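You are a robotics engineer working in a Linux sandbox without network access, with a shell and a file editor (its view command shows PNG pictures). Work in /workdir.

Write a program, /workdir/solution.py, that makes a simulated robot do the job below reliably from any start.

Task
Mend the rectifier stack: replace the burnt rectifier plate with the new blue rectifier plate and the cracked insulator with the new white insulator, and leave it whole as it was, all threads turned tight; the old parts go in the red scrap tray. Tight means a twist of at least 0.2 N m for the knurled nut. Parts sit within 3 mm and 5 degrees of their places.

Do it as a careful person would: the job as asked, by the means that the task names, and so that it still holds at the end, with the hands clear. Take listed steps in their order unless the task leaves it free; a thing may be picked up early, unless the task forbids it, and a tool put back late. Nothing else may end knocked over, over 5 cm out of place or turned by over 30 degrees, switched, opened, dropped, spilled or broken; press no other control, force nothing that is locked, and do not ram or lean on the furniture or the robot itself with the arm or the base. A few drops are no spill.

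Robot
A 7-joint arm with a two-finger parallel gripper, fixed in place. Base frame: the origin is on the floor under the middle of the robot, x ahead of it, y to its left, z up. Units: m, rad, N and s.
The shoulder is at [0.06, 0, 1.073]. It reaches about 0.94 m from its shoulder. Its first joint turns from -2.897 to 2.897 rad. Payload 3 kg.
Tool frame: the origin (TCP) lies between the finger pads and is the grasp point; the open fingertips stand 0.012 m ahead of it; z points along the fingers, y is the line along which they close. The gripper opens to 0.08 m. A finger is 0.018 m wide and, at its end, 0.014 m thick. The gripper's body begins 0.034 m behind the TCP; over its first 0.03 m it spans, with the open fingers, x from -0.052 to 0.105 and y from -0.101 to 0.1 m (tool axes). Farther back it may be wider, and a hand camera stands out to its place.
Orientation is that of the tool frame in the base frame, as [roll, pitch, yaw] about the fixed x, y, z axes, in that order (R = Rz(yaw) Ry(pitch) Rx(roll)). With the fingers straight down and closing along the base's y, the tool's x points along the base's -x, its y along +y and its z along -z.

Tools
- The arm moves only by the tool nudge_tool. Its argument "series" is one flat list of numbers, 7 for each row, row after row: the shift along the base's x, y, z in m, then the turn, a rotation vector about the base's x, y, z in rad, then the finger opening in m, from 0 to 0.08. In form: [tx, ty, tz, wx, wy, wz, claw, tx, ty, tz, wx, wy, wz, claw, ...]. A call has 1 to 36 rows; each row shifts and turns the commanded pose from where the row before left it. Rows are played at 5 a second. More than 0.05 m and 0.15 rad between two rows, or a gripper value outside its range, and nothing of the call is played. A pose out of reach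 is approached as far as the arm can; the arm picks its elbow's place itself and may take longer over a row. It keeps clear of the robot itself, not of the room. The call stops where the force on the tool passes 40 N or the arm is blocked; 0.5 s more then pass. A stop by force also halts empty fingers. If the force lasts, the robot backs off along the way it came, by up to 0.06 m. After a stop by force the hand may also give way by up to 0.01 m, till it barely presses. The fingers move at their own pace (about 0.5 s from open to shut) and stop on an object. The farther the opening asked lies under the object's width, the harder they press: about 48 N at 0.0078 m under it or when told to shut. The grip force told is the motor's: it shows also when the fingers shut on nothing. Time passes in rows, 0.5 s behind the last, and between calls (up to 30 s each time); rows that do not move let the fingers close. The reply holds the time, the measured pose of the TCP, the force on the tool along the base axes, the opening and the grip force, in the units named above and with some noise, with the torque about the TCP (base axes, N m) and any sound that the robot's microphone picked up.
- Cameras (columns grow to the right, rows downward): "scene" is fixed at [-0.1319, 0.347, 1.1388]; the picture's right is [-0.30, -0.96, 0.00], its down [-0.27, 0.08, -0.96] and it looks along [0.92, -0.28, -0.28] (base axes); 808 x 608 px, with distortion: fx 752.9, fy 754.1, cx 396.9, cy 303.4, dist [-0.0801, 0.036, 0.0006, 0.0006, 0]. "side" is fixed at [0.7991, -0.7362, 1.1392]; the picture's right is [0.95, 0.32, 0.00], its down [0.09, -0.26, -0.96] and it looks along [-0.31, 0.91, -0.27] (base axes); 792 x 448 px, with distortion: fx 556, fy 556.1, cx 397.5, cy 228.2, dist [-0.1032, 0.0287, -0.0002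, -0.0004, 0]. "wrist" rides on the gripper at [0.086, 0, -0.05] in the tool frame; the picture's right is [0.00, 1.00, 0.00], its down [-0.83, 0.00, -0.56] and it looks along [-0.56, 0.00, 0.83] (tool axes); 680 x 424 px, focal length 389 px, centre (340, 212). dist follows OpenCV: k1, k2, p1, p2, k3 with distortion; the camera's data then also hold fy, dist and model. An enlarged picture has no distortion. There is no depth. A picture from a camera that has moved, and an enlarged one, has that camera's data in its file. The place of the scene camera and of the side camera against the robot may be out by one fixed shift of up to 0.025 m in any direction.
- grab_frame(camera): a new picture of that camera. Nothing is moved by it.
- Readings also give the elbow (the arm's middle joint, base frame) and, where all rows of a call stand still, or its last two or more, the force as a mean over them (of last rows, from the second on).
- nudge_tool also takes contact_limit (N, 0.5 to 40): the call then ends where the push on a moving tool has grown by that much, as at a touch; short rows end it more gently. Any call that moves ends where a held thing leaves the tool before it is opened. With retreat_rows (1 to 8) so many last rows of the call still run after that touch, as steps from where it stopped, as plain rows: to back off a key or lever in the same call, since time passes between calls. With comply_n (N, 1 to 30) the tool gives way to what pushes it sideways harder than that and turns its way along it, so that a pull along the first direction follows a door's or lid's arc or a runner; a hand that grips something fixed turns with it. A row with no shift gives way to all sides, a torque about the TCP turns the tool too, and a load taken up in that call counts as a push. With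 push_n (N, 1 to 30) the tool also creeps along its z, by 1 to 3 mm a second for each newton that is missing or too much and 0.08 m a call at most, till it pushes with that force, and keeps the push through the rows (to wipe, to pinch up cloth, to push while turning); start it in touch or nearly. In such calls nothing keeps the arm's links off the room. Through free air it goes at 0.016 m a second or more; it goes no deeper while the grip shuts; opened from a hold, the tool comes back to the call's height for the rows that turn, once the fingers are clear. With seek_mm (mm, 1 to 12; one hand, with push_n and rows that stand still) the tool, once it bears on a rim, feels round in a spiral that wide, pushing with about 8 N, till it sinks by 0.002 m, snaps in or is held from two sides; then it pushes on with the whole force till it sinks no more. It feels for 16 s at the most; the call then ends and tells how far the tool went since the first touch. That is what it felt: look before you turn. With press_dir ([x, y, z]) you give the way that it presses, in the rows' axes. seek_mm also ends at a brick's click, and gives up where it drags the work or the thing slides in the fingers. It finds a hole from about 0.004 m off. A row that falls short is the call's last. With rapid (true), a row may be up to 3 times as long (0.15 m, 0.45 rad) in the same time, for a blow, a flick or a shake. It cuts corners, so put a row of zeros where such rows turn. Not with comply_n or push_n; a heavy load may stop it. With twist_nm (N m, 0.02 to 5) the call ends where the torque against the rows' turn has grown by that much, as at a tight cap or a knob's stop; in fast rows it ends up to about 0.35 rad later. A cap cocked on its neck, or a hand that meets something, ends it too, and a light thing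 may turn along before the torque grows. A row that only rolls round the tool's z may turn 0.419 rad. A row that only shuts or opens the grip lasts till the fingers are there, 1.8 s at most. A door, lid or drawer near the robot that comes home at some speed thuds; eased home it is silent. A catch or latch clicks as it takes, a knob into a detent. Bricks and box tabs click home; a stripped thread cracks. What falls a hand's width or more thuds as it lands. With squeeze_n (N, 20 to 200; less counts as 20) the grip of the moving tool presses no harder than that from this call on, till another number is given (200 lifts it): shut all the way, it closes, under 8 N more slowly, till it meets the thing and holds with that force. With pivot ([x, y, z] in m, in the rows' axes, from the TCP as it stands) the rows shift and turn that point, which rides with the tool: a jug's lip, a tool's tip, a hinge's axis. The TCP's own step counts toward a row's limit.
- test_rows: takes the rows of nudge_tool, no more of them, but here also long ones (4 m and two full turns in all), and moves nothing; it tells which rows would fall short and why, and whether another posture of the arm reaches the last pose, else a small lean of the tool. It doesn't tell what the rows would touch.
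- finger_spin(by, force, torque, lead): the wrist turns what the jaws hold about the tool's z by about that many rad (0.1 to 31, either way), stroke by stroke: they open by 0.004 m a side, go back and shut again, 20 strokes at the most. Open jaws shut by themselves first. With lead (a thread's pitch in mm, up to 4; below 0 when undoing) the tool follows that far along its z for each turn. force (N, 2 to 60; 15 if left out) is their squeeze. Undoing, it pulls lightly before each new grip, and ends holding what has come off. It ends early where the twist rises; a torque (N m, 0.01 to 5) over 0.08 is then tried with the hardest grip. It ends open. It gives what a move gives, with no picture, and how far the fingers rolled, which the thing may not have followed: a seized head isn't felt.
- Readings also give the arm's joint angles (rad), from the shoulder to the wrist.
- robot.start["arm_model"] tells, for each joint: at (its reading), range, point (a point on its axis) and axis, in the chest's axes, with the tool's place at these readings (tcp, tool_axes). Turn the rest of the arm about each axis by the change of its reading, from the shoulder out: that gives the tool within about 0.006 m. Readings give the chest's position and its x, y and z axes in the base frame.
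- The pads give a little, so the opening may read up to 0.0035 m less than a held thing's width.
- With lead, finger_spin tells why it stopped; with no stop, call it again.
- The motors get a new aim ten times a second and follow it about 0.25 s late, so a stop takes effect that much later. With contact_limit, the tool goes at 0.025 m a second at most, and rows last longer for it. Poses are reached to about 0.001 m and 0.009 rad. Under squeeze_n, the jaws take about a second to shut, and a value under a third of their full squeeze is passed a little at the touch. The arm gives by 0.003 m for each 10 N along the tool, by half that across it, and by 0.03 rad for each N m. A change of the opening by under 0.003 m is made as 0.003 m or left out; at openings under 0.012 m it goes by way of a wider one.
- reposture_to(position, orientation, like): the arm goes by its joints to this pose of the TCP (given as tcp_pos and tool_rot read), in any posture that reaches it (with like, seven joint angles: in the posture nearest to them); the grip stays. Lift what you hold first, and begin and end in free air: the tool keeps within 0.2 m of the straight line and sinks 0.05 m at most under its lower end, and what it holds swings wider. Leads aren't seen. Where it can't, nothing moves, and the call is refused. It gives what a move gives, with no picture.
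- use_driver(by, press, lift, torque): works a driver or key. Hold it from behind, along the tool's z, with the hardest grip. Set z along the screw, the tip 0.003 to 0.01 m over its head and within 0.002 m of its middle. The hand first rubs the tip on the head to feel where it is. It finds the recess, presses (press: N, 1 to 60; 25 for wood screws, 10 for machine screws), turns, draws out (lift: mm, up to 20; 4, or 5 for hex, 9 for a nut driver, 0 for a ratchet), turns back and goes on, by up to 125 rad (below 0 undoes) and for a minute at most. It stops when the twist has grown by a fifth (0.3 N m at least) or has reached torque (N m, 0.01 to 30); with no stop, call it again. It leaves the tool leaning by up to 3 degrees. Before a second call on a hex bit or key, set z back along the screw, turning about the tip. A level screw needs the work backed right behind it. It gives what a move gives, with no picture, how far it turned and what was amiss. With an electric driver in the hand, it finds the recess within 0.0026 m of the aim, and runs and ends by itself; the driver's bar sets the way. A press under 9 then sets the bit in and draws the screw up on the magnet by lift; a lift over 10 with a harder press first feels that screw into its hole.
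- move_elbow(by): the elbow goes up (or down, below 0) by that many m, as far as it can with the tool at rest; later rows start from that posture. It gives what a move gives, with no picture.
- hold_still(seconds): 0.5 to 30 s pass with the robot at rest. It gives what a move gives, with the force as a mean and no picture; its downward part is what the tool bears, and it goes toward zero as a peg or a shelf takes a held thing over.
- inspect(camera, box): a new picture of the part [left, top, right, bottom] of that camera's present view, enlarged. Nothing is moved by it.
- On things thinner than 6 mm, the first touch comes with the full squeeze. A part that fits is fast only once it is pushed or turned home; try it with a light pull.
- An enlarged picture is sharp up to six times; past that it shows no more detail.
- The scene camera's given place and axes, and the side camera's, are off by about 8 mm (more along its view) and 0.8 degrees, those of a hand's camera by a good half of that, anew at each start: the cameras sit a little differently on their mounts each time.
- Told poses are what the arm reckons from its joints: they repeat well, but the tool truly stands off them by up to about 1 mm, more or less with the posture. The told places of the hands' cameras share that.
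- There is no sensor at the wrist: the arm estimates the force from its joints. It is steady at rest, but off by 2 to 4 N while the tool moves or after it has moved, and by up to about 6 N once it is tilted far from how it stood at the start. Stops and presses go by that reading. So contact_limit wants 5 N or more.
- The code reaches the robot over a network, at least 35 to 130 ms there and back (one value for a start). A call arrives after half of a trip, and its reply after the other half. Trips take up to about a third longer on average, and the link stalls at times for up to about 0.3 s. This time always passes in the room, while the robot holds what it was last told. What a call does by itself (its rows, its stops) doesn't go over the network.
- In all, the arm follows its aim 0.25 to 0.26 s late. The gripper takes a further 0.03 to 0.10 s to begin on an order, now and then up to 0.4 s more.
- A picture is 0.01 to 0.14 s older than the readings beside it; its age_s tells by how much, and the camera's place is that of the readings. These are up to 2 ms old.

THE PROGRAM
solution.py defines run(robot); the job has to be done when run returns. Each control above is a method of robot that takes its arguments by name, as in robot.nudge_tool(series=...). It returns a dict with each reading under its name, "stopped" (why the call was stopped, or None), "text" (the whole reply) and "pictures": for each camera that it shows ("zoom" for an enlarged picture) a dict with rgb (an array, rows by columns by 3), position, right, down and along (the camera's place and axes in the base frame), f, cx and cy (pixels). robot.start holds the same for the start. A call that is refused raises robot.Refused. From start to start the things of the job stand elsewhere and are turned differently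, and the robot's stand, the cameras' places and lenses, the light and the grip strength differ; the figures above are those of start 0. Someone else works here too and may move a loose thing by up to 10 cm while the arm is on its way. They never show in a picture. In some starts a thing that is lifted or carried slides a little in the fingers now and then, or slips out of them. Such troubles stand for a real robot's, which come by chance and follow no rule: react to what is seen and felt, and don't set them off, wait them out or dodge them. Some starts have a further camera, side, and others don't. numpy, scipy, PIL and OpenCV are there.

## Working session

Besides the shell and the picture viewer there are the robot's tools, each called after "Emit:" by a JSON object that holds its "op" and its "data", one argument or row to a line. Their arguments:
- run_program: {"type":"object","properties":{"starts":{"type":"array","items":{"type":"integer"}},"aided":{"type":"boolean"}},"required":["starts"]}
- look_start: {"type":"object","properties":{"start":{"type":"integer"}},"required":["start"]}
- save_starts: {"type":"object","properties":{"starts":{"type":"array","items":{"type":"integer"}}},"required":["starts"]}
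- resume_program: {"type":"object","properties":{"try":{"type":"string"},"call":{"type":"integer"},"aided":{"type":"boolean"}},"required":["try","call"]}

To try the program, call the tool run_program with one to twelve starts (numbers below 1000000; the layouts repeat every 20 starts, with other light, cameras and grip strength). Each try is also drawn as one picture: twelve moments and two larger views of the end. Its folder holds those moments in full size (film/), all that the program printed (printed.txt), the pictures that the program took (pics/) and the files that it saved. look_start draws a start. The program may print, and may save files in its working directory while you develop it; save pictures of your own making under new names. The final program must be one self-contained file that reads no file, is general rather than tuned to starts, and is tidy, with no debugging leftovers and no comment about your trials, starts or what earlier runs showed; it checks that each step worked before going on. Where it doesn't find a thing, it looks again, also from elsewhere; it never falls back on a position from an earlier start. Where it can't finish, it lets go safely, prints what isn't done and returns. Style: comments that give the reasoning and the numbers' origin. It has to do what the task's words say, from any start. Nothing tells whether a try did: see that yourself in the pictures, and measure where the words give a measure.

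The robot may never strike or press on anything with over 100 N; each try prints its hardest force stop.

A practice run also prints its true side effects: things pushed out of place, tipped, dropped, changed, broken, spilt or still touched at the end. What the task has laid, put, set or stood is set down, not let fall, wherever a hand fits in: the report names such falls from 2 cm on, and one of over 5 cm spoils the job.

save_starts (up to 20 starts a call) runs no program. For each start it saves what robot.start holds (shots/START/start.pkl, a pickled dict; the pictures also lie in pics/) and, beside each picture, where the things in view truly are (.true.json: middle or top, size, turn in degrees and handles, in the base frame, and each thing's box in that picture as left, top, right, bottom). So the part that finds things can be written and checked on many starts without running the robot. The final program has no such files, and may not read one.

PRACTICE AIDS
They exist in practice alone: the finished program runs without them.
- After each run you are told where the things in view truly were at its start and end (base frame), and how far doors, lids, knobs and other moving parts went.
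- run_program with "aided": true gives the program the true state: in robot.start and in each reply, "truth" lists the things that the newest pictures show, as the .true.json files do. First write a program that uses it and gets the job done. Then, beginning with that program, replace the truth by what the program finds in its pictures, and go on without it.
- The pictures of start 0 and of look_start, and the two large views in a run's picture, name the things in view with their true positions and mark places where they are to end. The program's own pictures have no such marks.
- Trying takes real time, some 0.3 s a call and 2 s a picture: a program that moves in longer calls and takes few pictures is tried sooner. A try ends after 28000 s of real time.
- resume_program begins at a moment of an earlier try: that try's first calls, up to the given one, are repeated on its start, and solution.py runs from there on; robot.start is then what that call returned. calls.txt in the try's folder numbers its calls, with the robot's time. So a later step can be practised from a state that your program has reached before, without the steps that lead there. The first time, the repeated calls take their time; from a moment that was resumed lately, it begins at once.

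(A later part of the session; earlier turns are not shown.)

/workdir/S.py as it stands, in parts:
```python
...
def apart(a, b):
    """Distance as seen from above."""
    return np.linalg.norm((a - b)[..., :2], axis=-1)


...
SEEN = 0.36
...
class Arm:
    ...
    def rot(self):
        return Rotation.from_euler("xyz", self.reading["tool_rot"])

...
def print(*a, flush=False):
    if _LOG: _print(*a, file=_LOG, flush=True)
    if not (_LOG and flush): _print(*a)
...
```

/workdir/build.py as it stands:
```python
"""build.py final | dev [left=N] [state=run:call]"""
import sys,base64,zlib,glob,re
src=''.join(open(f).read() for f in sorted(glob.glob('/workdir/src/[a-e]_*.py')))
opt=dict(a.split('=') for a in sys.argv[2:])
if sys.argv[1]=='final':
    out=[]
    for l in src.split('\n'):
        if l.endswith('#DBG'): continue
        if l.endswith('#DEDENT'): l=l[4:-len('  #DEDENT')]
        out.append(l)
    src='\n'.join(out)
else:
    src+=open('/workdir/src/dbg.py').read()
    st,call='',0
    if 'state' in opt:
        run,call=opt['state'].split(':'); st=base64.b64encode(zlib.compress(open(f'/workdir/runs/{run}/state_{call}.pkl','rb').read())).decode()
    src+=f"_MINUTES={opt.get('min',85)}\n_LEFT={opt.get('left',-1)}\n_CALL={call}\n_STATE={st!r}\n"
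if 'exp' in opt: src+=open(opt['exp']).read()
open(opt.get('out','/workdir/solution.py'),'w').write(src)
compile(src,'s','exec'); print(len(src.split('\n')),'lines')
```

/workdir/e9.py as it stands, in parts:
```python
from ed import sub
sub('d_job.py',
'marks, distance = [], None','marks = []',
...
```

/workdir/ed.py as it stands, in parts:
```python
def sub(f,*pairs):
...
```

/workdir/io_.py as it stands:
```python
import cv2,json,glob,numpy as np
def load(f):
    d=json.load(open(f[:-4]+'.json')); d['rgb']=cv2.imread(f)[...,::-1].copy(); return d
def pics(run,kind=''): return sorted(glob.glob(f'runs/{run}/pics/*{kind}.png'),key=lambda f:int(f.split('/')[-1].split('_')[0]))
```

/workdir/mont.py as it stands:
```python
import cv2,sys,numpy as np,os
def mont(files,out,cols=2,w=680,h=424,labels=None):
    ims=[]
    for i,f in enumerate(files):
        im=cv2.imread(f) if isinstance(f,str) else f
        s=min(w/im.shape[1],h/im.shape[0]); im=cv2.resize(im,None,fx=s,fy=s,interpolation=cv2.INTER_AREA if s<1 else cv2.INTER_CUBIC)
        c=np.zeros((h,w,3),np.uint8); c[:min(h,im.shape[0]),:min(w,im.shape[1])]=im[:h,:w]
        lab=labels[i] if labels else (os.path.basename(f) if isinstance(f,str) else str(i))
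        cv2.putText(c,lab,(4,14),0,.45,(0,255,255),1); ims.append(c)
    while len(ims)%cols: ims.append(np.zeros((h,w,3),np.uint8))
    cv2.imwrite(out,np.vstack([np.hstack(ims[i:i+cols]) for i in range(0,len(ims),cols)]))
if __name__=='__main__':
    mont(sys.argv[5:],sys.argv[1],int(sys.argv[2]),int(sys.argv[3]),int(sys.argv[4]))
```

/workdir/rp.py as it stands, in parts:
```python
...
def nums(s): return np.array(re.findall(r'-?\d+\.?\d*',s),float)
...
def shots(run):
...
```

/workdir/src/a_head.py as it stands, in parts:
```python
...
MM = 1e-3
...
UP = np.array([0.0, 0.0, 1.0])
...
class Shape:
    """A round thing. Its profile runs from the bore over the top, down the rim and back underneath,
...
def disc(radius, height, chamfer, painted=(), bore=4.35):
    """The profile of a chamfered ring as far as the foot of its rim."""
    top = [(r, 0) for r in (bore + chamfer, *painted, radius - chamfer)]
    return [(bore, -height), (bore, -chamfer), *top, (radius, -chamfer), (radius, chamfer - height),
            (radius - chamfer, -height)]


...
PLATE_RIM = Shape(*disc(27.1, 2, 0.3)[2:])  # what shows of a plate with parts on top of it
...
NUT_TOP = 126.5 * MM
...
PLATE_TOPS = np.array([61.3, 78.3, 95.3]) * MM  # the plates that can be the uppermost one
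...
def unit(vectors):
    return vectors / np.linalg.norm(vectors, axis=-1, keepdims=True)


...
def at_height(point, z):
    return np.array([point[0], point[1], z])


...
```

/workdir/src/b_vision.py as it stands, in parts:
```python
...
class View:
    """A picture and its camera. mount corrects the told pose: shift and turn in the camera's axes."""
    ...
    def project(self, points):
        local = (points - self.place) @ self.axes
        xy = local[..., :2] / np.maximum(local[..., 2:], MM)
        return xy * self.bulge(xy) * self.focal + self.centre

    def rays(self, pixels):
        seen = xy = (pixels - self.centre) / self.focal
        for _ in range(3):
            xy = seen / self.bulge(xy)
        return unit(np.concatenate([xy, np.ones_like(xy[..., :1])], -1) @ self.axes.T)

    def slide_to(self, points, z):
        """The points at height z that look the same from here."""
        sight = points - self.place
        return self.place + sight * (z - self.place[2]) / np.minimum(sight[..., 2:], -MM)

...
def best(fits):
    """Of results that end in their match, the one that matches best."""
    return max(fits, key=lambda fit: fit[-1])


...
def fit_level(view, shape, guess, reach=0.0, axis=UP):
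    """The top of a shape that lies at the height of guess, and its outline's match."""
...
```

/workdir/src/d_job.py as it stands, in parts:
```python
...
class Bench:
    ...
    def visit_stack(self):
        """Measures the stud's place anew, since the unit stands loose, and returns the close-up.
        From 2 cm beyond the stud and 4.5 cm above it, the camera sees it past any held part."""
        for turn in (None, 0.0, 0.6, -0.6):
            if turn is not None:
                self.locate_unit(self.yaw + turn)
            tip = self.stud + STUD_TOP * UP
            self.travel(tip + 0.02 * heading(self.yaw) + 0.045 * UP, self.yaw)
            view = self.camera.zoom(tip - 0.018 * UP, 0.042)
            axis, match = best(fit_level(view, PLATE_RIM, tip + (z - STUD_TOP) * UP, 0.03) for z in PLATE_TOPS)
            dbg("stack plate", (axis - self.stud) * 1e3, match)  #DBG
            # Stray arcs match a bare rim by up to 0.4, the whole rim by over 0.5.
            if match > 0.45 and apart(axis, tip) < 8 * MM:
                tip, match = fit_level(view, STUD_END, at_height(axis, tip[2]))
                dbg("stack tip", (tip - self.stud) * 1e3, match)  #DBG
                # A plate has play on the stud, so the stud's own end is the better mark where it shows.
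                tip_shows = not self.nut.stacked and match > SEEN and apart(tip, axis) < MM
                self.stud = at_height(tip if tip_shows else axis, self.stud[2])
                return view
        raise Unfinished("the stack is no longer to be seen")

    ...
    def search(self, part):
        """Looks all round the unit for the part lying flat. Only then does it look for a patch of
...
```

```bash
cd /workdir && cat > t36.py <<'E'
from rp import *
import glob,sys,S as M
M.dbg=lambda *a:None
R0=Shape(*disc(27,2,.3)[2:])
for run in sys.argv[1:]:
    x=np.load(f'v/m_{run}.npy'); m,top=x[:6],x[6:]; stud=top-NUT_TOP*UP
    if run.startswith('025'):
        F=sorted(glob.glob(f'runs/{run}/pics/*zoom*.png'))[4:8]
        print(run,[round(best(fit_level(View(load(f),m),PLATE_RIM,stud+z*UP,.03) for z in PLATE_TOPS)[1],2) for f in F]); continue
    S_=shots(run); old=[];new=[];new27=[];ih=[];ih2=[]
    for s in S_:
        g=re.search(r'stack plate \[(.*?)\] (\S+)',s.notes)
        if g:
            z=nums(g[1])[2]*MM; v=View(load(s.file),m); old.append(float(g[2])); new.append(fit_level(v,PLATE_RIM,stud+z*UP,.03)[1]); new27.append(fit_level(v,R0,stud+z*UP,.03)[1])
        g=re.search(r'in hand (?:upper blue plate|new blue plate|white insulator|copper spacer) \[(.*?)\]',s.notes)
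        if g:
            v0=s.view; v1=View(v0.picture,m); p=s.pos-6*MM*UP; r=v1.rays(v0.project(p)); q=v1.slide_to(v1.place+r,p[2]+stud[2]-s.stud[2]); h=-s.rot.apply([1,0,0]); h=unit(at_height(h,0))
            p2=p-45*MM*UP; q2=v1.slide_to(v1.place+v1.rays(v0.project(p2)),p2[2]+stud[2]-s.stud[2])
            ih.append(nums(g[1])[1]); ih2.append(ih[-1]+((q-p)-(q2-p2))@h*1e3)
    print(run,'match old %.2f/%.2f new %.2f/%.2f r27 %.2f/%.2f'%(min(old),np.mean(old),min(new),np.mean(new),min(new27),np.mean(new27)),'in hand %.2f -> %.2f'%(np.median(ih or [np.nan]),np.median(ih2 or [np.nan])),flush=True)
E
export OMP_NUM_THREADS=1; (timeout 560 python t36.py 025_start4729 $(ls runs | grep -E '^(023)_') > o1.txt 2>&1 &) ; timeout 560 python t36.py $(ls runs | grep -E '^(017)_') > o2.txt 2>&1; sleep 15; cat o1.txt o2.txt
```

```text
025_start4729 [np.float64(0.0), np.float64(0.0), np.float64(0.0), np.float64(0.0)]
023_start301 match old 0.48/0.65 new 0.55/0.71 r27 0.55/0.71 in hand 1.78 -> 0.99
023_start303 match old 0.53/0.70 new 0.54/0.71 r27 0.54/0.71 in hand 0.06 -> 0.65
023_start304 match old 0.51/0.68 new 0.52/0.71 r27 0.53/0.71 in hand 0.10 -> -0.81
023_start306 match old 0.52/0.67 new 0.53/0.68 r27 0.52/0.68 in hand -0.41 -> -0.55
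023_start307 match old 0.56/0.73 new 0.56/0.74 r27 0.57/0.74 in hand 0.62 -> 0.30
023_start309 match old 0.55/0.74 new 0.56/0.74 r27 0.55/0.74 in hand -0.46 -> -0.34
023_start310 match old 0.52/0.73 new 0.53/0.73 r27 0.52/0.73 in hand -0.23 -> -0.25
023_start313 match old 0.52/0.72 new 0.54/0.74 r27 0.53/0.73 in hand -0.19 -> -0.42
023_start314 match old 0.56/0.73 new 0.57/0.73 r27 0.56/0.73 in hand -0.20 -> -0.25
023_start315 match old 0.53/0.73 new 0.53/0.73 r27 0.53/0.73 in hand 0.09 -> -0.27
023_start318 match old 0.52/0.71 new 0.51/0.71 r27 0.52/0.71 in hand 0.03 -> 0.02
023_start319 match old 0.51/0.70 new 0.53/0.69 r27 0.54/0.70 in hand 0.95 -> 0.50
017_start131 match old 0.50/0.71 new 0.49/0.71 r27 0.46/0.69 in hand -0.76 -> -0.15
017_start140 match old 0.53/0.73 new 0.57/0.77 r27 0.57/0.77 in hand 0.50 -> -0.16
017_start142 match old 0.46/0.66 new 0.53/0.72 r27 0.52/0.72 in hand -1.50 -> 0.13
017_start145 match old 0.59/0.76 new 0.60/0.77 r27 0.59/0.76 in hand -0.37 -> -0.34
017_start148 match old 0.59/0.76 new 0.59/0.76 r27 0.58/0.76 in hand -0.91 -> -0.60
017_start149 match old 0.57/0.72 new 0.57/0.73 r27 0.56/0.73 in hand nan -> nan
017_start150 match old 0.57/0.72 new 0.58/0.73 r27 0.57/0.73 in hand -0.08 -> -0.14
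017_start152 match old 0.56/0.74 new 0.57/0.74 r27 0.58/0.75 in hand -0.30 -> -0.93
017_start153 match old 0.55/0.73 new 0.57/0.73 r27 0.56/0.74 in hand -0.09 -> -0.45
017_start156 match old 0.54/0.72 new 0.55/0.72 r27 0.55/0.72 in hand 0.07 -> -0.10
017_start157 match old 0.56/0.74 new 0.56/0.75 r27 0.56/0.74 in hand -0.35 -> -0.28
017_start158 match old 0.57/0.75 new 0.58/0.76 r27 0.58/0.76 in hand -0.85 -> -0.47
```

```bash
cd /workdir && cat > e10.py <<'E'
from ed import sub
sub('d_job.py',
'''            # Stray arcs match a bare rim by up to 0.4, the whole rim by over 0.5.
            if match > 0.45 and apart(axis, tip) < 8 * MM:
''','''            # Stray arcs match a bare rim by up to 0.4, so a weak match only counts where it is expected.
            if match > SEEN and apart(axis, tip) < (8 if match > 0.45 else 2) * MM:
''')
E
python e10.py; python build.py dev out=S.py; sed -i 's/\[4:8\]/[-4:]/' t36.py; python t36.py 025_start4729; cat runs/025_start4426/printed.txt; wc -l runs/025_start4426/calls.txt; head -c 1500 runs/025_start4426/calls.txt
```

```text
1674 lines
025_start4729 [np.float64(0.6), np.float64(0.6), np.float64(0.6), np.float64(0.59)]
Trying the knurled nut again: it slipped out of the fingers.
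Trying the knurled nut again: something is in the hand's way.
Trying the white insulator again: it does not show where it was.
The stack is mended and both old parts lie in the scrap tray.
521 runs/025_start4426/calls.txt
1 0.1 s grab_frame
2 7.0 s nudge_tool
3 7.1 s grab_frame
4 9.6 s nudge_tool
5 9.7 s grab_frame
6 13.0 s nudge_tool
7 13.1 s grab_frame
8 13.2 s inspect
9 15.4 s nudge_tool
10 15.5 s grab_frame
11 15.7 s inspect
12 17.9 s nudge_tool
13 18.0 s grab_frame
14 18.1 s inspect
15 20.5 s nudge_tool
16 20.7 s grab_frame
17 20.8 s inspect
18 28.6 s nudge_tool
19 28.7 s grab_frame
20 29.5 s nudge_tool
21 29.6 s grab_frame
22 30.0 s inspect
23 32.0 s nudge_tool
24 32.1 s inspect
25 34.0 s nudge_tool
26 34.1 s grab_frame
27 34.7 s inspect
28 36.6 s nudge_tool
29 36.7 s inspect
30 38.7 s nudge_tool
31 38.8 s inspect
32 40.5 s nudge_tool
33 43.6 s nudge_tool
34 44.8 s nudge_tool
35 109.2 s finger_spin
36 173.7 s finger_spin
37 239.0 s finger_spin
38 302.2 s finger_spin
39 349.5 s finger_spin
40 350.8 s nudge_tool
41 352.0 s nudge_tool
42 352.8 s nudge_tool
43 354.7 s nudge_tool
44 354.8 s grab_frame
45 355.6 s nudge_tool
46 361.0 s nudge_tool
47 363.1 s nudge_tool
48 364.8 s nudge_tool
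49 366.4 s nudge_tool
50 367.4 s nudge_tool
51 369.4 s nudge_tool
52 370.2 s nudge_tool
53 370.3 s inspect
54 372.2 s nudge_tool
55 372.3 s grab_frame
56 375.3 s nudge_tool
57 375.4 s inspect
58 377.9 s nudge_tool
59 381.5 s nudge_tool
60 382.3 s nudge_tool
61 383.5 s nudge_tool
62 384.4 s nudge_tool
63 385.6 s nudge_tool
64 387.8 s nudge_tool
65 390.0 s nudge_tool
66 395.2 s nudge_tool
67 397.0 s nudge_tool
68 399.8 s nudge_tool
69 400.6 s nudge_tool
70 401.7 s nudge_tool
71 403.7 s nudge_tool
72 404.9 s nud
```

```bash
cd /workdir && python build.py dev min=100
```

```text
1674 lines
```

Emit:
{"op": "run_program", "data": {
  "starts": [4729,6001,6103,6210,6313,6414,6515,6618,6719,6802,6906,7011]
}}

```text
start 4729: the program ran to its end; ended at 618 s after 278 calls; force stops 0; side effects: none; picture: runs/026_start4729/film.png
truly, at the start (base frame, m): black terminal lug middle [0.736, 0.15, 0.772], turned -135.0 degrees; blue rectifier plate middle [0.746, 0.159, 0.78], turned -45.0 degrees; copper spacer middle [0.746, 0.159, 0.789], turned -45.0 degrees; blue rectifier plate middle [0.746, 0.159, 0.797], turned -45.0 degrees; copper spacer middle [0.746, 0.159, 0.806], turned -45.0 degrees; blue rectifier plate middle [0.674, 0.006, 0.744], turned -140.0 degrees; copper spacer middle [0.746, 0.159, 0.823], turned -45.0 degrees; blue rectifier plate middle [0.746, 0.159, 0.831], turned -45.0 degrees; red terminal lug middle [0.736, 0.15, 0.84], turned -135.0 degrees; white insulator middle [0.641, 0.291, 0.744], turned 20.0 degrees; knurled nut middle [0.746, 0.159, 0.859], turned -45.0 degrees; burnt rectifier plate middle [0.746, 0.159, 0.814], turned -45.0 degrees; cracked insulator middle [0.746, 0.159, 0.848], turned -45.0 degrees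; scrap top [0.834, 0.042, 0.744], turned -45.0 degrees
truly, at the end (base frame, m): black terminal lug middle [0.736, 0.149, 0.772], turned -135.0 degrees; blue rectifier plate middle [0.745, 0.158, 0.78], turned -45.0 degrees; copper spacer middle [0.745, 0.158, 0.789], turned -45.0 degrees; blue rectifier plate middle [0.745, 0.158, 0.797], turned -45.0 degrees; copper spacer middle [0.745, 0.158, 0.805], turned -45.0 degrees; blue rectifier plate middle [0.746, 0.158, 0.814], turned -140.0 degrees; copper spacer middle [0.746, 0.158, 0.822], turned -44.0 degrees; blue rectifier plate middle [0.746, 0.158, 0.831], turned -33.0 degrees; red terminal lug middle [0.779, 0.231, 0.744], turned 100.0 degrees; white insulator middle [0.641, 0.291, 0.744], turned 20.0 degrees; knurled nut middle [0.645, 0.099, 0.747], turned -45.0 degrees; burnt rectifier plate middle [0.843, 0.06, 0.748], turned 38.0 degrees; cracked insulator middle [0.797, 0.007, 0.748], turned -44.0 degrees; scrap top [0.835, 0.042, 0.744], turned -45.0 degrees; leaflet middle [0.863, 0.326, 0.873], turned -45.0 degrees; grey power unit middle [0.717, 0.187, 0.802], turned -45.0 degrees
Trying the red terminal lug again: it slipped out of the fingers.
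Stopped: the hand cannot get at the red terminal lug.
Not done: stack the red terminal lug.
Not done: stack the white insulator.
Not done: stack the knurled nut.
Not done: the last inspection.

start 6001: the program ran to its end; ended at 860 s after 331 calls; force stops 0; side effects: none; picture: runs/026_start6001/film.png
truly, at the start (base frame, m): black terminal lug middle [0.465, 0.626, 0.772], turned -90.0 degrees; blue rectifier plate middle [0.465, 0.64, 0.78], turned 0.0 degrees; copper spacer middle [0.465, 0.64, 0.789], turned 0.0 degrees; blue rectifier plate middle [0.465, 0.64, 0.797], turned 0.0 degrees; copper spacer middle [0.465, 0.64, 0.806], turned 0.0 degrees; blue rectifier plate middle [0.362, 0.446, 0.744], turned -49.0 degrees; copper spacer middle [0.465, 0.64, 0.823], turned 0.0 degrees; blue rectifier plate middle [0.465, 0.64, 0.831], turned 0.0 degrees; red terminal lug middle [0.465, 0.626, 0.84], turned -90.0 degrees; white insulator middle [0.331, 0.542, 0.744], turned -106.0 degrees; knurled nut middle [0.465, 0.64, 0.859], turned 0.0 degrees; burnt rectifier plate middle [0.465, 0.64, 0.814], turned 0.0 degrees; cracked insulator middle [0.465, 0.64, 0.848], turned 0.0 degrees; scrap top [0.61, 0.62, 0.744], turned 0.0 degrees
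truly, at the end (base frame, m): black terminal lug middle [0.465, 0.625, 0.772], turned -90.0 degrees; blue rectifier plate middle [0.465, 0.639, 0.78], turned 0.0 degrees; copper spacer middle [0.465, 0.639, 0.789], turned 0.0 degrees; blue rectifier plate middle [0.465, 0.639, 0.797], turned 0.0 degrees; copper spacer middle [0.465, 0.639, 0.806], turned 0.0 degrees; blue rectifier plate middle [0.465, 0.639, 0.814], turned -48.0 degrees; copper spacer middle [0.465, 0.639, 0.823], turned 0.0 degrees; blue rectifier plate middle [0.465, 0.639, 0.831], turned 0.0 degrees; red terminal lug middle [0.465, 0.626, 0.84], turned -90.0 degrees; white insulator middle [0.465, 0.639, 0.848], turned -83.0 degrees; knurled nut middle [0.465, 0.639, 0.859], turned -27.0 degrees; burnt rectifier plate middle [0.604, 0.641, 0.748], turned 61.0 degrees; cracked insulator middle [0.607, 0.571, 0.748], turned 0.0 degrees; scrap top [0.611, 0.622, 0.744], turned 0.0 degrees; grey power unit middle [0.425, 0.639, 0.802], turned 0.0 degrees; red scrap tray middle [0.611, 0.622, 0.754], turned 0.0 degrees
The stack is mended and both old parts lie in the scrap tray.

start 6103: the program ran to its end; ended at 889 s after 344 calls; force stops 0; side effects: none; picture: runs/026_start6103/film.png
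truly, at the start (base frame, m): black terminal lug middle [0.63, 0.185, 0.772], turned -135.0 degrees; blue rectifier plate middle [0.64, 0.194, 0.78], turned -45.0 degrees; copper spacer middle [0.64, 0.194, 0.789], turned -45.0 degrees; blue rectifier plate middle [0.64, 0.194, 0.797], turned -45.0 degrees; copper spacer middle [0.64, 0.194, 0.806], turned -45.0 degrees; blue rectifier plate middle [0.448, 0.106, 0.744], turned -81.0 degrees; copper spacer middle [0.64, 0.194, 0.823], turned -45.0 degrees; blue rectifier plate middle [0.64, 0.194, 0.831], turned -45.0 degrees; red terminal lug middle [0.63, 0.185, 0.84], turned -135.0 degrees; white insulator middle [0.584, 0.071, 0.744], turned 14.0 degrees; knurled nut middle [0.64, 0.194, 0.859], turned -45.0 degrees; burnt rectifier plate middle [0.64, 0.194, 0.814], turned -45.0 degrees; cracked insulator middle [0.64, 0.194, 0.848], turned -45.0 degrees; scrap top [0.728, 0.078, 0.744], turned -45.0 degrees; grey power unit middle [0.612, 0.223, 0.802], turned -45.0 degrees
truly, at the end (base frame, m): black terminal lug middle [0.629, 0.183, 0.772], turned -136.0 degrees; blue rectifier plate middle [0.638, 0.192, 0.78], turned -48.0 degrees; copper spacer middle [0.638, 0.192, 0.789], turned -48.0 degrees; blue rectifier plate middle [0.638, 0.192, 0.797], turned -48.0 degrees; copper spacer middle [0.638, 0.192, 0.806], turned -48.0 degrees; blue rectifier plate middle [0.639, 0.192, 0.814], turned -80.0 degrees; copper spacer middle [0.639, 0.192, 0.823], turned -44.0 degrees; blue rectifier plate middle [0.639, 0.192, 0.831], turned -45.0 degrees; red terminal lug middle [0.629, 0.182, 0.84], turned -135.0 degrees; white insulator middle [0.639, 0.192, 0.848], turned 12.0 degrees; knurled nut middle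 [0.639, 0.192, 0.859], turned -72.0 degrees; burnt rectifier plate middle [0.745, 0.087, 0.748], turned -150.0 degrees; cracked insulator middle [0.69, 0.046, 0.748], turned -45.0 degrees; scrap top [0.728, 0.078, 0.744], turned -45.0 degrees; grey power unit middle [0.611, 0.221, 0.802], turned -46.0 degrees; red scrap tray middle [0.728, 0.078, 0.754], turned -45.0 degrees
Trying the new blue plate again: it does not show where it was.
The stack is mended and both old parts lie in the scrap tray.

start 6210: the program ran to its end; ended at 847 s after 335 calls; force stops 0; side effects: none; picture: runs/026_start6210/film.png
truly, at the start (base frame, m): black terminal lug middle [0.701, 0.185, 0.772], turned -135.0 degrees; blue rectifier plate middle [0.711, 0.195, 0.78], turned -45.0 degrees; copper spacer middle [0.711, 0.195, 0.789], turned -45.0 degrees; blue rectifier plate middle [0.711, 0.195, 0.797], turned -45.0 degrees; copper spacer middle [0.711, 0.195, 0.806], turned -45.0 degrees; blue rectifier plate middle [0.655, 0.033, 0.744], turned -132.0 degrees; copper spacer middle [0.711, 0.195, 0.823], turned -45.0 degrees; blue rectifier plate middle [0.711, 0.195, 0.831], turned -45.0 degrees; red terminal lug middle [0.701, 0.185, 0.84], turned -135.0 degrees; white insulator middle [0.601, 0.167, 0.744], turned -163.0 degrees; knurled nut middle [0.711, 0.195, 0.859], turned -45.0 degrees; burnt rectifier plate middle [0.711, 0.195, 0.814], turned -45.0 degrees; cracked insulator middle [0.711, 0.195, 0.848], turned -45.0 degrees; scrap top [0.799, 0.078, 0.744], turned -45.0 degrees; grey power unit middle [0.682, 0.223, 0.802], turned -45.0 degrees
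truly, at the end (base frame, m): black terminal lug middle [0.701, 0.184, 0.772], turned -135.0 degrees; blue rectifier plate middle [0.711, 0.194, 0.78], turned -45.0 degrees; copper spacer middle [0.711, 0.194, 0.789], turned -45.0 degrees; blue rectifier plate middle [0.711, 0.194, 0.797], turned -45.0 degrees; copper spacer middle [0.711, 0.194, 0.806], turned -45.0 degrees; blue rectifier plate middle [0.711, 0.194, 0.814], turned -132.0 degrees; copper spacer middle [0.711, 0.194, 0.823], turned -54.0 degrees; blue rectifier plate middle [0.711, 0.194, 0.831], turned -45.0 degrees; red terminal lug middle [0.701, 0.184, 0.84], turned -135.0 degrees; white insulator middle [0.711, 0.194, 0.848], turned -168.0 degrees; knurled nut middle [0.711, 0.194, 0.859], turned -66.0 degrees; burnt rectifier plate middle [0.807, 0.098, 0.748], turned -158.0 degrees; cracked insulator middle [0.765, 0.045, 0.748], turned -45.0 degrees; scrap top [0.8, 0.079, 0.744], turned -45.0 degrees; grey power unit middle [0.682, 0.222, 0.802], turned -45.0 degrees; red scrap tray middle [0.8, 0.079, 0.754], turned -45.0 degrees
The stack is mended and both old parts lie in the scrap tray.

start 6313: the program ran to its end; ended at 899 s after 348 calls; force stops 0; side effects: none; picture: runs/026_start6313/film.png
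truly, at the start (base frame, m): black terminal lug middle [0.465, 0.626, 0.772], turned -90.0 degrees; blue rectifier plate middle [0.465, 0.64, 0.78], turned 0.0 degrees; copper spacer middle [0.465, 0.64, 0.789], turned 0.0 degrees; blue rectifier plate middle [0.465, 0.64, 0.797], turned 0.0 degrees; copper spacer middle [0.465, 0.64, 0.806], turned 0.0 degrees; blue rectifier plate middle [0.272, 0.652, 0.744], turned -82.0 degrees; copper spacer middle [0.465, 0.64, 0.823], turned 0.0 degrees; blue rectifier plate middle [0.465, 0.64, 0.831], turned 0.0 degrees; red terminal lug middle [0.465, 0.626, 0.84], turned -90.0 degrees; white insulator middle [0.453, 0.547, 0.744], turned -37.0 degrees; knurled nut middle [0.465, 0.64, 0.859], turned 0.0 degrees; burnt rectifier plate middle [0.465, 0.64, 0.814], turned 0.0 degrees; cracked insulator middle [0.465, 0.64, 0.848], turned 0.0 degrees; scrap top [0.61, 0.62, 0.744], turned 0.0 degrees; grey power unit middle [0.425, 0.64, 0.802], turned 0.0 degrees
truly, at the end (base frame, m): black terminal lug middle [0.466, 0.625, 0.772], turned -91.0 degrees; blue rectifier plate middle [0.466, 0.638, 0.78], turned -1.0 degrees; copper spacer middle [0.466, 0.638, 0.789], turned -1.0 degrees; blue rectifier plate middle [0.466, 0.638, 0.797], turned -1.0 degrees; copper spacer middle [0.466, 0.638, 0.806], turned 0.0 degrees; blue rectifier plate middle [0.466, 0.638, 0.814], turned -22.0 degrees; copper spacer middle [0.466, 0.638, 0.823], turned 0.0 degrees; blue rectifier plate middle [0.466, 0.638, 0.831], turned 0.0 degrees; red terminal lug middle [0.466, 0.625, 0.84], turned -90.0 degrees; white insulator middle [0.466, 0.638, 0.848], turned -67.0 degrees; knurled nut middle [0.466, 0.638, 0.859], turned -12.0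 degrees; burnt rectifier plate middle [0.603, 0.64, 0.748], turned 60.0 degrees; cracked insulator middle [0.612, 0.57, 0.748], turned 0.0 degrees; scrap top [0.611, 0.621, 0.744], turned 0.0 degrees; grey power unit middle [0.426, 0.639, 0.802], turned -1.0 degrees; red scrap tray middle [0.611, 0.621, 0.754], turned 0.0 degrees
Trying the red terminal lug again: the fingers did not close on it properly.
The stack is mended and both old parts lie in the scrap tray.

start 6414: the program ran to its end; ended at 864 s after 343 calls; force stops 0; side effects: none; picture: runs/026_start6414/film.png
truly, at the start (base frame, m): black terminal lug middle [0.701, 0.114, 0.772], turned -135.0 degrees; blue rectifier plate middle [0.711, 0.124, 0.78], turned -45.0 degrees; copper spacer middle [0.711, 0.124, 0.789], turned -45.0 degrees; blue rectifier plate middle [0.711, 0.124, 0.797], turned -45.0 degrees; copper spacer middle [0.711, 0.124, 0.806], turned -45.0 degrees; blue rectifier plate middle [0.543, 0.269, 0.744], turned -58.0 degrees; copper spacer middle [0.711, 0.124, 0.823], turned -45.0 degrees; blue rectifier plate middle [0.711, 0.124, 0.831], turned -45.0 degrees; red terminal lug middle [0.701, 0.114, 0.84], turned -135.0 degrees; white insulator middle [0.655, -0.052, 0.744], turned -71.0 degrees; knurled nut middle [0.711, 0.124, 0.859], turned -45.0 degrees; burnt rectifier plate middle [0.711, 0.124, 0.814], turned -45.0 degrees; cracked insulator middle [0.711, 0.124, 0.848], turned -45.0 degrees; scrap top [0.799, 0.007, 0.744], turned -45.0 degrees; grey power unit middle [0.682, 0.152, 0.802], turned -45.0 degrees; red scrap tray middle [0.799, 0.007, 0.754], turned -45.0 degrees
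truly, at the end (base frame, m): black terminal lug middle [0.701, 0.113, 0.772], turned -135.0 degrees; blue rectifier plate middle [0.71, 0.123, 0.78], turned -45.0 degrees; copper spacer middle [0.71, 0.123, 0.789], turned -45.0 degrees; blue rectifier plate middle [0.71, 0.123, 0.797], turned -45.0 degrees; copper spacer middle [0.71, 0.123, 0.806], turned -45.0 degrees; blue rectifier plate middle [0.711, 0.123, 0.814], turned -29.0 degrees; copper spacer middle [0.711, 0.123, 0.823], turned -45.0 degrees; blue rectifier plate middle [0.711, 0.123, 0.831], turned -45.0 degrees; red terminal lug middle [0.701, 0.113, 0.84], turned -135.0 degrees; white insulator middle [0.711, 0.123, 0.848], turned -70.0 degrees; knurled nut middle [0.711, 0.122, 0.859], turned -75.0 degrees; burnt rectifier plate middle [0.813, 0.017, 0.748], turned 14.0 degrees; cracked insulator middle [0.765, -0.027, 0.748], turned -46.0 degrees; scrap top [0.799, 0.008, 0.744], turned -45.0 degrees; grey power unit middle [0.682, 0.151, 0.802], turned -45.0 degrees; red scrap tray middle [0.799, 0.008, 0.754], turned -45.0 degrees
The stack is mended and both old parts lie in the scrap tray.

start 6515: the program ran to its end; ended at 854 s after 335 calls; force stops 0; side effects: none; picture: runs/026_start6515/film.png
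truly, at the start (base frame, m): black terminal lug middle [0.701, 0.114, 0.772], turned -135.0 degrees; blue rectifier plate middle [0.711, 0.124, 0.78], turned -45.0 degrees; copper spacer middle [0.711, 0.124, 0.789], turned -45.0 degrees; blue rectifier plate middle [0.711, 0.124, 0.797], turned -45.0 degrees; copper spacer middle [0.711, 0.124, 0.806], turned -45.0 degrees; blue rectifier plate middle [0.535, 0.238, 0.744], turned 58.0 degrees; copper spacer middle [0.711, 0.124, 0.823], turned -45.0 degrees; blue rectifier plate middle [0.711, 0.124, 0.831], turned -45.0 degrees; red terminal lug middle [0.701, 0.114, 0.84], turned -135.0 degrees; white insulator middle [0.589, 0.1, 0.744], turned 48.0 degrees; knurled nut middle [0.711, 0.124, 0.859], turned -45.0 degrees; burnt rectifier plate middle [0.711, 0.124, 0.814], turned -45.0 degrees; cracked insulator middle [0.711, 0.124, 0.848], turned -45.0 degrees; scrap top [0.799, 0.007, 0.744], turned -45.0 degrees
truly, at the end (base frame, m): black terminal lug middle [0.701, 0.114, 0.772], turned -135.0 degrees; blue rectifier plate middle [0.71, 0.123, 0.78], turned -45.0 degrees; copper spacer middle [0.71, 0.123, 0.789], turned -45.0 degrees; blue rectifier plate middle [0.71, 0.123, 0.797], turned -45.0 degrees; copper spacer middle [0.71, 0.123, 0.806], turned -45.0 degrees; blue rectifier plate middle [0.71, 0.123, 0.814], turned 82.0 degrees; copper spacer middle [0.71, 0.123, 0.823], turned -46.0 degrees; blue rectifier plate middle [0.71, 0.123, 0.831], turned -46.0 degrees; red terminal lug middle [0.701, 0.114, 0.84], turned -137.0 degrees; white insulator middle [0.71, 0.123, 0.848], turned 39.0 degrees; knurled nut middle [0.71, 0.123, 0.859], turned -78.0 degrees; burnt rectifier plate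 middle [0.808, 0.022, 0.748], turned -165.0 degrees; cracked insulator middle [0.765, -0.027, 0.748], turned -45.0 degrees; scrap top [0.798, 0.007, 0.744], turned -45.0 degrees; grey power unit middle [0.682, 0.151, 0.802], turned -45.0 degrees; red scrap tray middle [0.798, 0.007, 0.754], turned -45.0 degrees
The stack is mended and both old parts lie in the scrap tray.

start 6618: the program ran to its end; ended at 887 s after 352 calls; force stops 0; side effects: none; picture: runs/026_start6618/film.png
truly, at the start (base frame, m): black terminal lug middle [0.736, 0.291, 0.772], turned -135.0 degrees; blue rectifier plate middle [0.746, 0.301, 0.78], turned -45.0 degrees; copper spacer middle [0.746, 0.301, 0.789], turned -45.0 degrees; blue rectifier plate middle [0.746, 0.301, 0.797], turned -45.0 degrees; copper spacer middle [0.746, 0.301, 0.806], turned -45.0 degrees; blue rectifier plate middle [0.604, 0.159, 0.744], turned 73.0 degrees; copper spacer middle [0.746, 0.301, 0.823], turned -45.0 degrees; blue rectifier plate middle [0.746, 0.301, 0.831], turned -45.0 degrees; red terminal lug middle [0.736, 0.291, 0.84], turned -135.0 degrees; white insulator middle [0.507, 0.352, 0.744], turned -21.0 degrees; knurled nut middle [0.746, 0.301, 0.859], turned -45.0 degrees; burnt rectifier plate middle [0.746, 0.301, 0.814], turned -45.0 degrees; cracked insulator middle [0.746, 0.301, 0.848], turned -45.0 degrees; scrap top [0.834, 0.184, 0.744], turned -45.0 degrees
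truly, at the end (base frame, m): black terminal lug middle [0.736, 0.29, 0.772], turned -136.0 degrees; blue rectifier plate middle [0.745, 0.299, 0.78], turned -46.0 degrees; copper spacer middle [0.745, 0.299, 0.789], turned -46.0 degrees; blue rectifier plate middle [0.745, 0.299, 0.797], turned -46.0 degrees; copper spacer middle [0.745, 0.299, 0.806], turned -46.0 degrees; blue rectifier plate middle [0.746, 0.299, 0.814], turned 72.0 degrees; copper spacer middle [0.746, 0.299, 0.823], turned -54.0 degrees; blue rectifier plate middle [0.746, 0.299, 0.831], turned -55.0 degrees; red terminal lug middle [0.736, 0.29, 0.84], turned -136.0 degrees; white insulator middle [0.746, 0.299, 0.848], turned -29.0 degrees; knurled nut middle [0.746, 0.299, 0.859], turned -59.0 degrees; burnt rectifier plate middle [0.852, 0.196, 0.748], turned 23.0 degrees; cracked insulator middle [0.802, 0.151, 0.748], turned -60.0 degrees; scrap top [0.836, 0.186, 0.744], turned -45.0 degrees; grey power unit middle [0.718, 0.328, 0.802], turned -46.0 degrees; red scrap tray middle [0.836, 0.186, 0.754], turned -45.0 degrees
Trying the red terminal lug again: it does not show where it was.
The stack is mended and both old parts lie in the scrap tray.

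start 6719: the program ran to its end; ended at 878 s after 334 calls; force stops 0; side effects: none; picture: runs/026_start6719/film.png
truly, at the start (base frame, m): black terminal lug middle [0.772, 0.185, 0.772], turned -135.0 degrees; blue rectifier plate middle [0.781, 0.194, 0.78], turned -45.0 degrees; copper spacer middle [0.781, 0.194, 0.789], turned -45.0 degrees; blue rectifier plate middle [0.781, 0.194, 0.797], turned -45.0 degrees; copper spacer middle [0.781, 0.194, 0.806], turned -45.0 degrees; blue rectifier plate middle [0.516, 0.188, 0.744], turned -11.0 degrees; copper spacer middle [0.781, 0.194, 0.823], turned -45.0 degrees; blue rectifier plate middle [0.781, 0.194, 0.831], turned -45.0 degrees; red terminal lug middle [0.772, 0.185, 0.84], turned -135.0 degrees; white insulator middle [0.639, 0.134, 0.744], turned 122.0 degrees; knurled nut middle [0.781, 0.194, 0.859], turned -45.0 degrees; burnt rectifier plate middle [0.781, 0.194, 0.814], turned -45.0 degrees; cracked insulator middle [0.781, 0.194, 0.848], turned -45.0 degrees; scrap top [0.87, 0.078, 0.744], turned -45.0 degrees
truly, at the end (base frame, m): black terminal lug middle [0.771, 0.183, 0.772], turned -135.0 degrees; blue rectifier plate middle [0.781, 0.193, 0.78], turned -45.0 degrees; copper spacer middle [0.781, 0.193, 0.789], turned -45.0 degrees; blue rectifier plate middle [0.781, 0.193, 0.797], turned -45.0 degrees; copper spacer middle [0.781, 0.193, 0.806], turned -45.0 degrees; blue rectifier plate middle [0.781, 0.193, 0.814], turned -12.0 degrees; copper spacer middle [0.781, 0.193, 0.823], turned -46.0 degrees; blue rectifier plate middle [0.781, 0.192, 0.831], turned -46.0 degrees; red terminal lug middle [0.772, 0.183, 0.84], turned -135.0 degrees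; white insulator middle [0.781, 0.193, 0.848], turned 120.0 degrees; knurled nut middle [0.781, 0.193, 0.859], turned -72.0 degrees; burnt rectifier plate middle [0.881, 0.096, 0.748], turned 15.0 degrees; cracked insulator middle [0.837, 0.042, 0.748], turned -45.0 degrees; scrap top [0.872, 0.078, 0.744], turned -45.0 degrees; grey power unit middle [0.753, 0.221, 0.802], turned -45.0 degrees; red scrap tray middle [0.872, 0.078, 0.754], turned -45.0 degrees
The stack is mended and both old parts lie in the scrap tray.

start 6802: the program ran to its end; ended at 880 s after 338 calls; force stops 0; side effects: none; picture: runs/026_start6802/film.png
truly, at the start (base frame, m): black terminal lug middle [0.666, 0.15, 0.772], turned -135.0 degrees; blue rectifier plate middle [0.675, 0.159, 0.78], turned -45.0 degrees; copper spacer middle [0.675, 0.159, 0.789], turned -45.0 degrees; blue rectifier plate middle [0.675, 0.159, 0.797], turned -45.0 degrees; copper spacer middle [0.675, 0.159, 0.806], turned -45.0 degrees; blue rectifier plate middle [0.539, 0.079, 0.744], turned -100.0 degrees; copper spacer middle [0.675, 0.159, 0.823], turned -45.0 degrees; blue rectifier plate middle [0.675, 0.159, 0.831], turned -45.0 degrees; red terminal lug middle [0.666, 0.15, 0.84], turned -135.0 degrees; white insulator middle [0.472, 0.225, 0.744], turned 177.0 degrees; knurled nut middle [0.675, 0.159, 0.859], turned -45.0 degrees; burnt rectifier plate middle [0.675, 0.159, 0.814], turned -45.0 degrees; cracked insulator middle [0.675, 0.159, 0.848], turned -45.0 degrees; scrap top [0.764, 0.043, 0.744], turned -45.0 degrees; round red badge middle [0.735, -0.205, 0.747], turned 55.0 degrees
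truly, at the end (base frame, m): black terminal lug middle [0.665, 0.148, 0.772], turned -135.0 degrees; blue rectifier plate middle [0.675, 0.158, 0.78], turned -45.0 degrees; copper spacer middle [0.675, 0.158, 0.789], turned -45.0 degrees; blue rectifier plate middle [0.675, 0.158, 0.797], turned -45.0 degrees; copper spacer middle [0.675, 0.158, 0.806], turned -45.0 degrees; blue rectifier plate middle [0.675, 0.157, 0.814], turned -100.0 degrees; copper spacer middle [0.675, 0.158, 0.823], turned -44.0 degrees; blue rectifier plate middle [0.675, 0.158, 0.831], turned -44.0 degrees; red terminal lug middle [0.666, 0.148, 0.84], turned -134.0 degrees; white insulator middle [0.675, 0.158, 0.848], turned 177.0 degrees; knurled nut middle [0.675, 0.158, 0.859], turned -70.0 degrees; burnt rectifier plate middle [0.781, 0.056, 0.748], turned -150.0 degrees; cracked insulator middle [0.729, 0.006, 0.748], turned -46.0 degrees; scrap top [0.764, 0.043, 0.744], turned -45.0 degrees; grey power unit middle [0.647, 0.186, 0.802], turned -45.0 degrees; red scrap tray middle [0.764, 0.043, 0.754], turned -45.0 degrees
The stack is mended and both old parts lie in the scrap tray.

start 6906: the program ran to its end; ended at 1424 s after 469 calls; force stops 0; side effects: none; picture: runs/026_start6906/film.png
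truly, at the start (base frame, m): black terminal lug middle [0.807, 0.22, 0.772], turned -135.0 degrees; blue rectifier plate middle [0.817, 0.23, 0.78], turned -45.0 degrees; copper spacer middle [0.817, 0.23, 0.789], turned -45.0 degrees; blue rectifier plate middle [0.817, 0.23, 0.797], turned -45.0 degrees; copper spacer middle [0.817, 0.23, 0.806], turned -45.0 degrees; blue rectifier plate middle [0.721, 0.155, 0.744], turned -50.0 degrees; copper spacer middle [0.817, 0.23, 0.823], turned -45.0 degrees; blue rectifier plate middle [0.817, 0.23, 0.831], turned -45.0 degrees; red terminal lug middle [0.807, 0.22, 0.84], turned -135.0 degrees; white insulator middle [0.598, 0.175, 0.744], turned -68.0 degrees; knurled nut middle [0.817, 0.23, 0.859], turned -45.0 degrees; burnt rectifier plate middle [0.817, 0.23, 0.814], turned -45.0 degrees; cracked insulator middle [0.817, 0.23, 0.848], turned -45.0 degrees; scrap top [0.905, 0.113, 0.744], turned -45.0 degrees
truly, at the end (base frame, m): black terminal lug middle [0.802, 0.212, 0.772], turned -140.0 degrees; blue rectifier plate middle [0.812, 0.22, 0.78], turned -50.0 degrees; copper spacer middle [0.812, 0.22, 0.789], turned -50.0 degrees; blue rectifier plate middle [0.812, 0.22, 0.797], turned -50.0 degrees; copper spacer middle [0.812, 0.22, 0.806], turned -50.0 degrees; blue rectifier plate middle [0.812, 0.221, 0.814], turned -53.0 degrees; copper spacer middle [0.812, 0.221, 0.823], turned -49.0 degrees; blue rectifier plate middle [0.812, 0.22, 0.831], turned -47.0 degrees; red terminal lug middle [0.802, 0.211, 0.84], turned -139.0 degrees; white insulator middle [0.812, 0.22, 0.848], turned -67.0 degrees; knurled nut middle [0.812, 0.22, 0.859], turned -83.0 degrees; burnt rectifier plate middle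 [0.916, 0.109, 0.748], turned -14.0 degrees; cracked insulator middle [0.867, 0.08, 0.748], turned -47.0 degrees; scrap top [0.905, 0.113, 0.744], turned -45.0 degrees; grey power unit middle [0.786, 0.251, 0.802], turned -50.0 degrees; red scrap tray middle [0.905, 0.113, 0.754], turned -45.0 degrees
The stack is mended and both old parts lie in the scrap tray.

start 7011: the program ran to its end; ended at 876 s after 343 calls; force stops 0; side effects: none; picture: runs/026_start7011/film.png
truly, at the start (base frame, m): black terminal lug middle [0.595, 0.15, 0.772], turned -135.0 degrees; blue rectifier plate middle [0.605, 0.159, 0.78], turned -45.0 degrees; copper spacer middle [0.605, 0.159, 0.789], turned -45.0 degrees; blue rectifier plate middle [0.605, 0.159, 0.797], turned -45.0 degrees; copper spacer middle [0.605, 0.159, 0.806], turned -45.0 degrees; blue rectifier plate middle [0.508, 0.004, 0.744], turned 158.0 degrees; copper spacer middle [0.605, 0.159, 0.823], turned -45.0 degrees; blue rectifier plate middle [0.605, 0.159, 0.831], turned -45.0 degrees; red terminal lug middle [0.595, 0.15, 0.84], turned -135.0 degrees; white insulator middle [0.42, 0.233, 0.744], turned 95.0 degrees; knurled nut middle [0.605, 0.159, 0.859], turned -45.0 degrees; burnt rectifier plate middle [0.605, 0.159, 0.814], turned -45.0 degrees; cracked insulator middle [0.605, 0.159, 0.848], turned -45.0 degrees; scrap top [0.693, 0.043, 0.744], turned -45.0 degrees; grey power unit middle [0.576, 0.188, 0.802], turned -45.0 degrees; leaflet middle [0.735, 0.309, 0.873], turned -43.0 degrees
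truly, at the end (base frame, m): black terminal lug middle [0.595, 0.149, 0.772], turned -135.0 degrees; blue rectifier plate middle [0.604, 0.158, 0.78], turned -45.0 degrees; copper spacer middle [0.604, 0.158, 0.789], turned -45.0 degrees; blue rectifier plate middle [0.604, 0.158, 0.797], turned -45.0 degrees; copper spacer middle [0.604, 0.158, 0.806], turned -45.0 degrees; blue rectifier plate middle [0.604, 0.159, 0.814], turned -172.0 degrees; copper spacer middle [0.605, 0.158, 0.823], turned -45.0 degrees; blue rectifier plate middle [0.605, 0.158, 0.831], turned -91.0 degrees; red terminal lug middle [0.595, 0.149, 0.84], turned -135.0 degrees; white insulator middle [0.604, 0.159, 0.848], turned 98.0 degrees; knurled nut middle [0.604, 0.158, 0.859], turned -61.0 degrees; burnt rectifier plate middle [0.706, 0.061, 0.748], turned -150.0 degrees; cracked insulator middle [0.659, 0.007, 0.748], turned -45.0 degrees; scrap top [0.693, 0.043, 0.744], turned -45.0 degrees; grey power unit middle [0.576, 0.187, 0.802], turned -45.0 degrees; red scrap tray middle [0.693, 0.043, 0.754], turned -45.0 degrees
Trying the white insulator again: it does not show where it was.
The stack is mended and both old parts lie in the scrap tray.
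```

```bash
cd /workdir; grep -nE "finger_spin|by=|final lug|lug yaw|nut left|=== |stack tip|stack plate" runs/026_start6906/log.txt | cut -c1-330 | tail -75
```

```text
278:  # stack plate [-0.21 0.08 78.30] 0.7720
279:  # stack tip [-0.12 -0.15 124.30] 0.4120
296:  # stack plate [0.88 -0.26 78.30] 0.7684
297:  # stack tip [0.91 -0.30 124.30] 0.3388
299:=== call 203 [('upper blue plate', 'stack')]
314:  # stack plate [-0.35 0.04 78.30] 0.7571
315:  # stack tip [-0.70 -0.10 124.30] 0.4598
334:  # stack plate [0.36 0.82 95.30] 0.8221
335:  # stack tip [0.04 0.34 124.30] 0.2893
337:=== call 231 [('red terminal lug', 'stack')]
341:  # lug yaw 45.25
354:  # stack plate [0.20 -0.08 95.30] 0.8320
355:  # stack tip [-0.20 -0.52 124.30] 0.3109
358:  # lug yaw in hand 0.1030 0.4208
376:  # stack plate [-0.47 0.06 95.30] 0.7049
377:  # stack tip [-0.96 -0.38 124.30] 0.2816
379:  # lug yaw 45.25 0.6149
380:=== call 261 [('white insulator', 'stack')]
395:  # stack plate [0.09 -0.37 95.30] 0.6975
396:  # stack tip [-0.31 -0.81 124.30] 0.2941
421:  # stack plate [0.32 0.28 95.30] 0.7213
422:  # stack tip [0.42 -0.00 124.30] 0.3958
424:=== call 295 [('knurled nut', 'stack')]
440:  # stack plate [-0.06 0.11 95.30] 0.7029
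441:  # stack tip [-0.04 -0.20 124.30] 0.3970
449:  # nut left 6.30
450:>314 t725/1254 1r d(0.0 0.0 0.0) w0.00 by=12.6 -> (815.2 225.4 872.9) r(-0.006 0.007 -2.367) F(1 -1 -0.3) T0.06 g38.1/0 fingers rolled: 12.566 | strokes: 6
451:>315 t776/1384 1r d(0.0 0.0 0.0) w0.00 by=12.6 -> (813.9 224.3 872.1) r(-0.020 0.011 -2.376) F(0 1 -1.0) T0.06 g37.7/0 fingers rolled: 12.566 | strokes: 6
452:>316 t829/1569 1r d(0.0 0.0 0.0) w0.00 by=12.6 -> (812.4 223.4 870.1) r(-0.029 0.012 -2.377) F(-1 0 -0.2) T0.02 g37.7/0 fingers rolled: 12.566 | strokes: 6
453:>317 t840/1623 1r d(0.0 0.0 0.0) w0.00 by=2.1 -> (813.0 222.6 869.9) r(-0.020 0.012 -2.492) F(-0 0 -0.9) T0.10 g37.1/0 fingers rolled: 0.035 | strokes: 2 | stopped: the twist at the wrist rose to the torque asked for
454:>318 t852/1677 1r d(0.0 0.0 0.0) w0.00 by=2.1 -> (813.2 222.8 869.9) r(-0.009 0.012 -2.531) F(0 0 0.0) T0.04 g36.0/0 fingers rolled: 0.017 | strokes: 2 | stopped: the twist at the wrist rose to the torque asked for
459:  # stack plate [-1.29 -2.01 95.30] 0.5415
460:  # stack tip [-1.59 -2.71 124.30] 0.4762
474:  # stack plate [0.03 -0.24 95.30] 0.5394
475:  # stack tip [-0.21 -1.00 124.30] 0.4835
478:  # final lug yaw 52.25 41.50 -10.50 0.5700
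479:=== call 332 [('knurled nut', 'park')]
482:  # stack plate [0.27 0.54 95.30] 0.5537
483:  # stack tip [0.21 -0.11 124.30] 0.4614
490:>339 t934/1901 1r d(0.0 0.0 0.0) w0.00 by=-12.6 -> (814.0 223.1 869.2) r(0.002 -0.005 0.723) F(0 0 -0.6) T0.07 g37.1/0 fingers rolled: -12.566 | strokes: 6
491:>340 t996/2055 1r d(0.0 0.0 0.0) w0.00 by=-12.6 -> (814.1 223.0 871.2) r(0.002 0.000 0.740) F(-0 0 -0.6) T0.02 g36.0/0 fingers rolled: -12.566 | strokes: 5
492:>341 t1057/2228 1r d(0.0 0.0 0.0) w0.00 by=-12.6 -> (814.1 222.9 873.7) r(-0.008 0.007 0.567) F(0 0 -0.2) T0.05 g36.0/0 fingers rolled: -12.392 | strokes: 5
493:>342 t1075/2294 1r d(0.0 0.0 0.0) w0.00 by=-12.6 -> (813.5 222.2 878.8) r(-0.011 0.005 0.570) F(-0 0 -1.6) T0.02 g23.1/46 fingers rolled: -3.142 | strokes: 2 | stopped: it has come off its thread and is still held
509:=== call 355 [('white insulator', 'park')]
512:  # stack plate [-0.78 -1.07 95.30] 0.7085
513:  # stack tip [-0.77 -1.67 124.30] 0.3530
534:=== call 373 [('red terminal lug', 'stack')]
537:  # stack plate [0.01 -0.25 95.30] 0.7300
538:  # stack tip [0.09 -0.86 124.30] 0.2724
540:  # lug yaw 51.25 0.6432
549:  # stack plate [0.04 -0.04 95.30] 0.8199
550:  # stack tip [0.24 -0.35 124.30] 0.2624
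553:  # lug yaw in hand 1.21 0.4715
570:  # stack plate [-0.04 0.23 95.30] 0.7152
571:  # stack tip [0.03 -0.09 124.30] 0.2619
573:  # lug yaw 42.00 0.6098
574:=== call 399 [('white insulator', 'stack')]
589:  # stack plate [0.13 0.37 95.30] 0.7299
590:  # stack tip [0.25 -0.01 124.30] 0.3861
610:  # stack plate [-0.12 -0.24 95.30] 0.6839
611:  # stack tip [-0.18 -0.40 124.30] 0.3928
613:=== call 428 [('knurled nut', 'stack')]
631:  # stack plate [-0.10 0.20 95.30] 0.7047
632:  # stack tip [-0.02 -0.18 124.30] 0.3525
640:  # nut left 6.20
641:>449 t1280/2602 1r d(0.0 0.0 0.0) w0.00 by=12.6 -> (813.4 222.0 871.2) r(-0.013 -0.011 -2.438) F(0 0 -0.9) T-0.11 g36.0/0 fingers rolled: 12.566 | strokes: 6
642:>450 t1332/2754 1r d(0.0 0.0 0.0) w0.00 by=12.6 -> (813.9 221.9 869.3) r(-0.027 -0.019 -2.458) F(-0 0 -1.8) T-0.03 g36.0/0 fingers rolled: 12.566 | strokes: 6
643:>451 t1386/2943 1r d(0.0 0.0 0.0) w0.00 by=12.6 -> (811.8 220.1 867.8) r(-0.023 -0.021 -2.468) F(-1 1 -0.9) T-0.02 g36.0/0 fingers rolled: 12.566 | strokes: 6
644:>452 t1397/3001 1r d(0.0 0.0 0.0) w0.00 by=2.1 -> (812.2 219.8 867.9) r(-0.016 -0.024 -2.623) F(0 0 -1.4) T0.08 g36.0/0 fingers rolled: 0.035 | strokes: 2 | stopped: the twist at the wrist rose to the torque asked for
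645:>453 t1409/3062 1r d(0.0 0.0 0.0) w0.00 by=2.1 -> (812.3 219.9 867.9) r(-0.011 -0.023 -2.690) F(0 -0 -1.5) T0.03 g36.0/0 fingers rolled: 0.017 | strokes: 2 | stopped: the twist at the wrist rose to the torque asked for
650:  # stack plate [-1.02 -2.33 95.30] 0.5642
651:  # stack tip [-1.38 -2.98 124.30] 0.4950
665:  # stack plate [-0.18 0.25 95.30] 0.5600
666:  # stack tip [-0.50 -0.45 124.30] 0.5001
669:  # final lug yaw 41.25 40.00 -1.0000 0.6237
```

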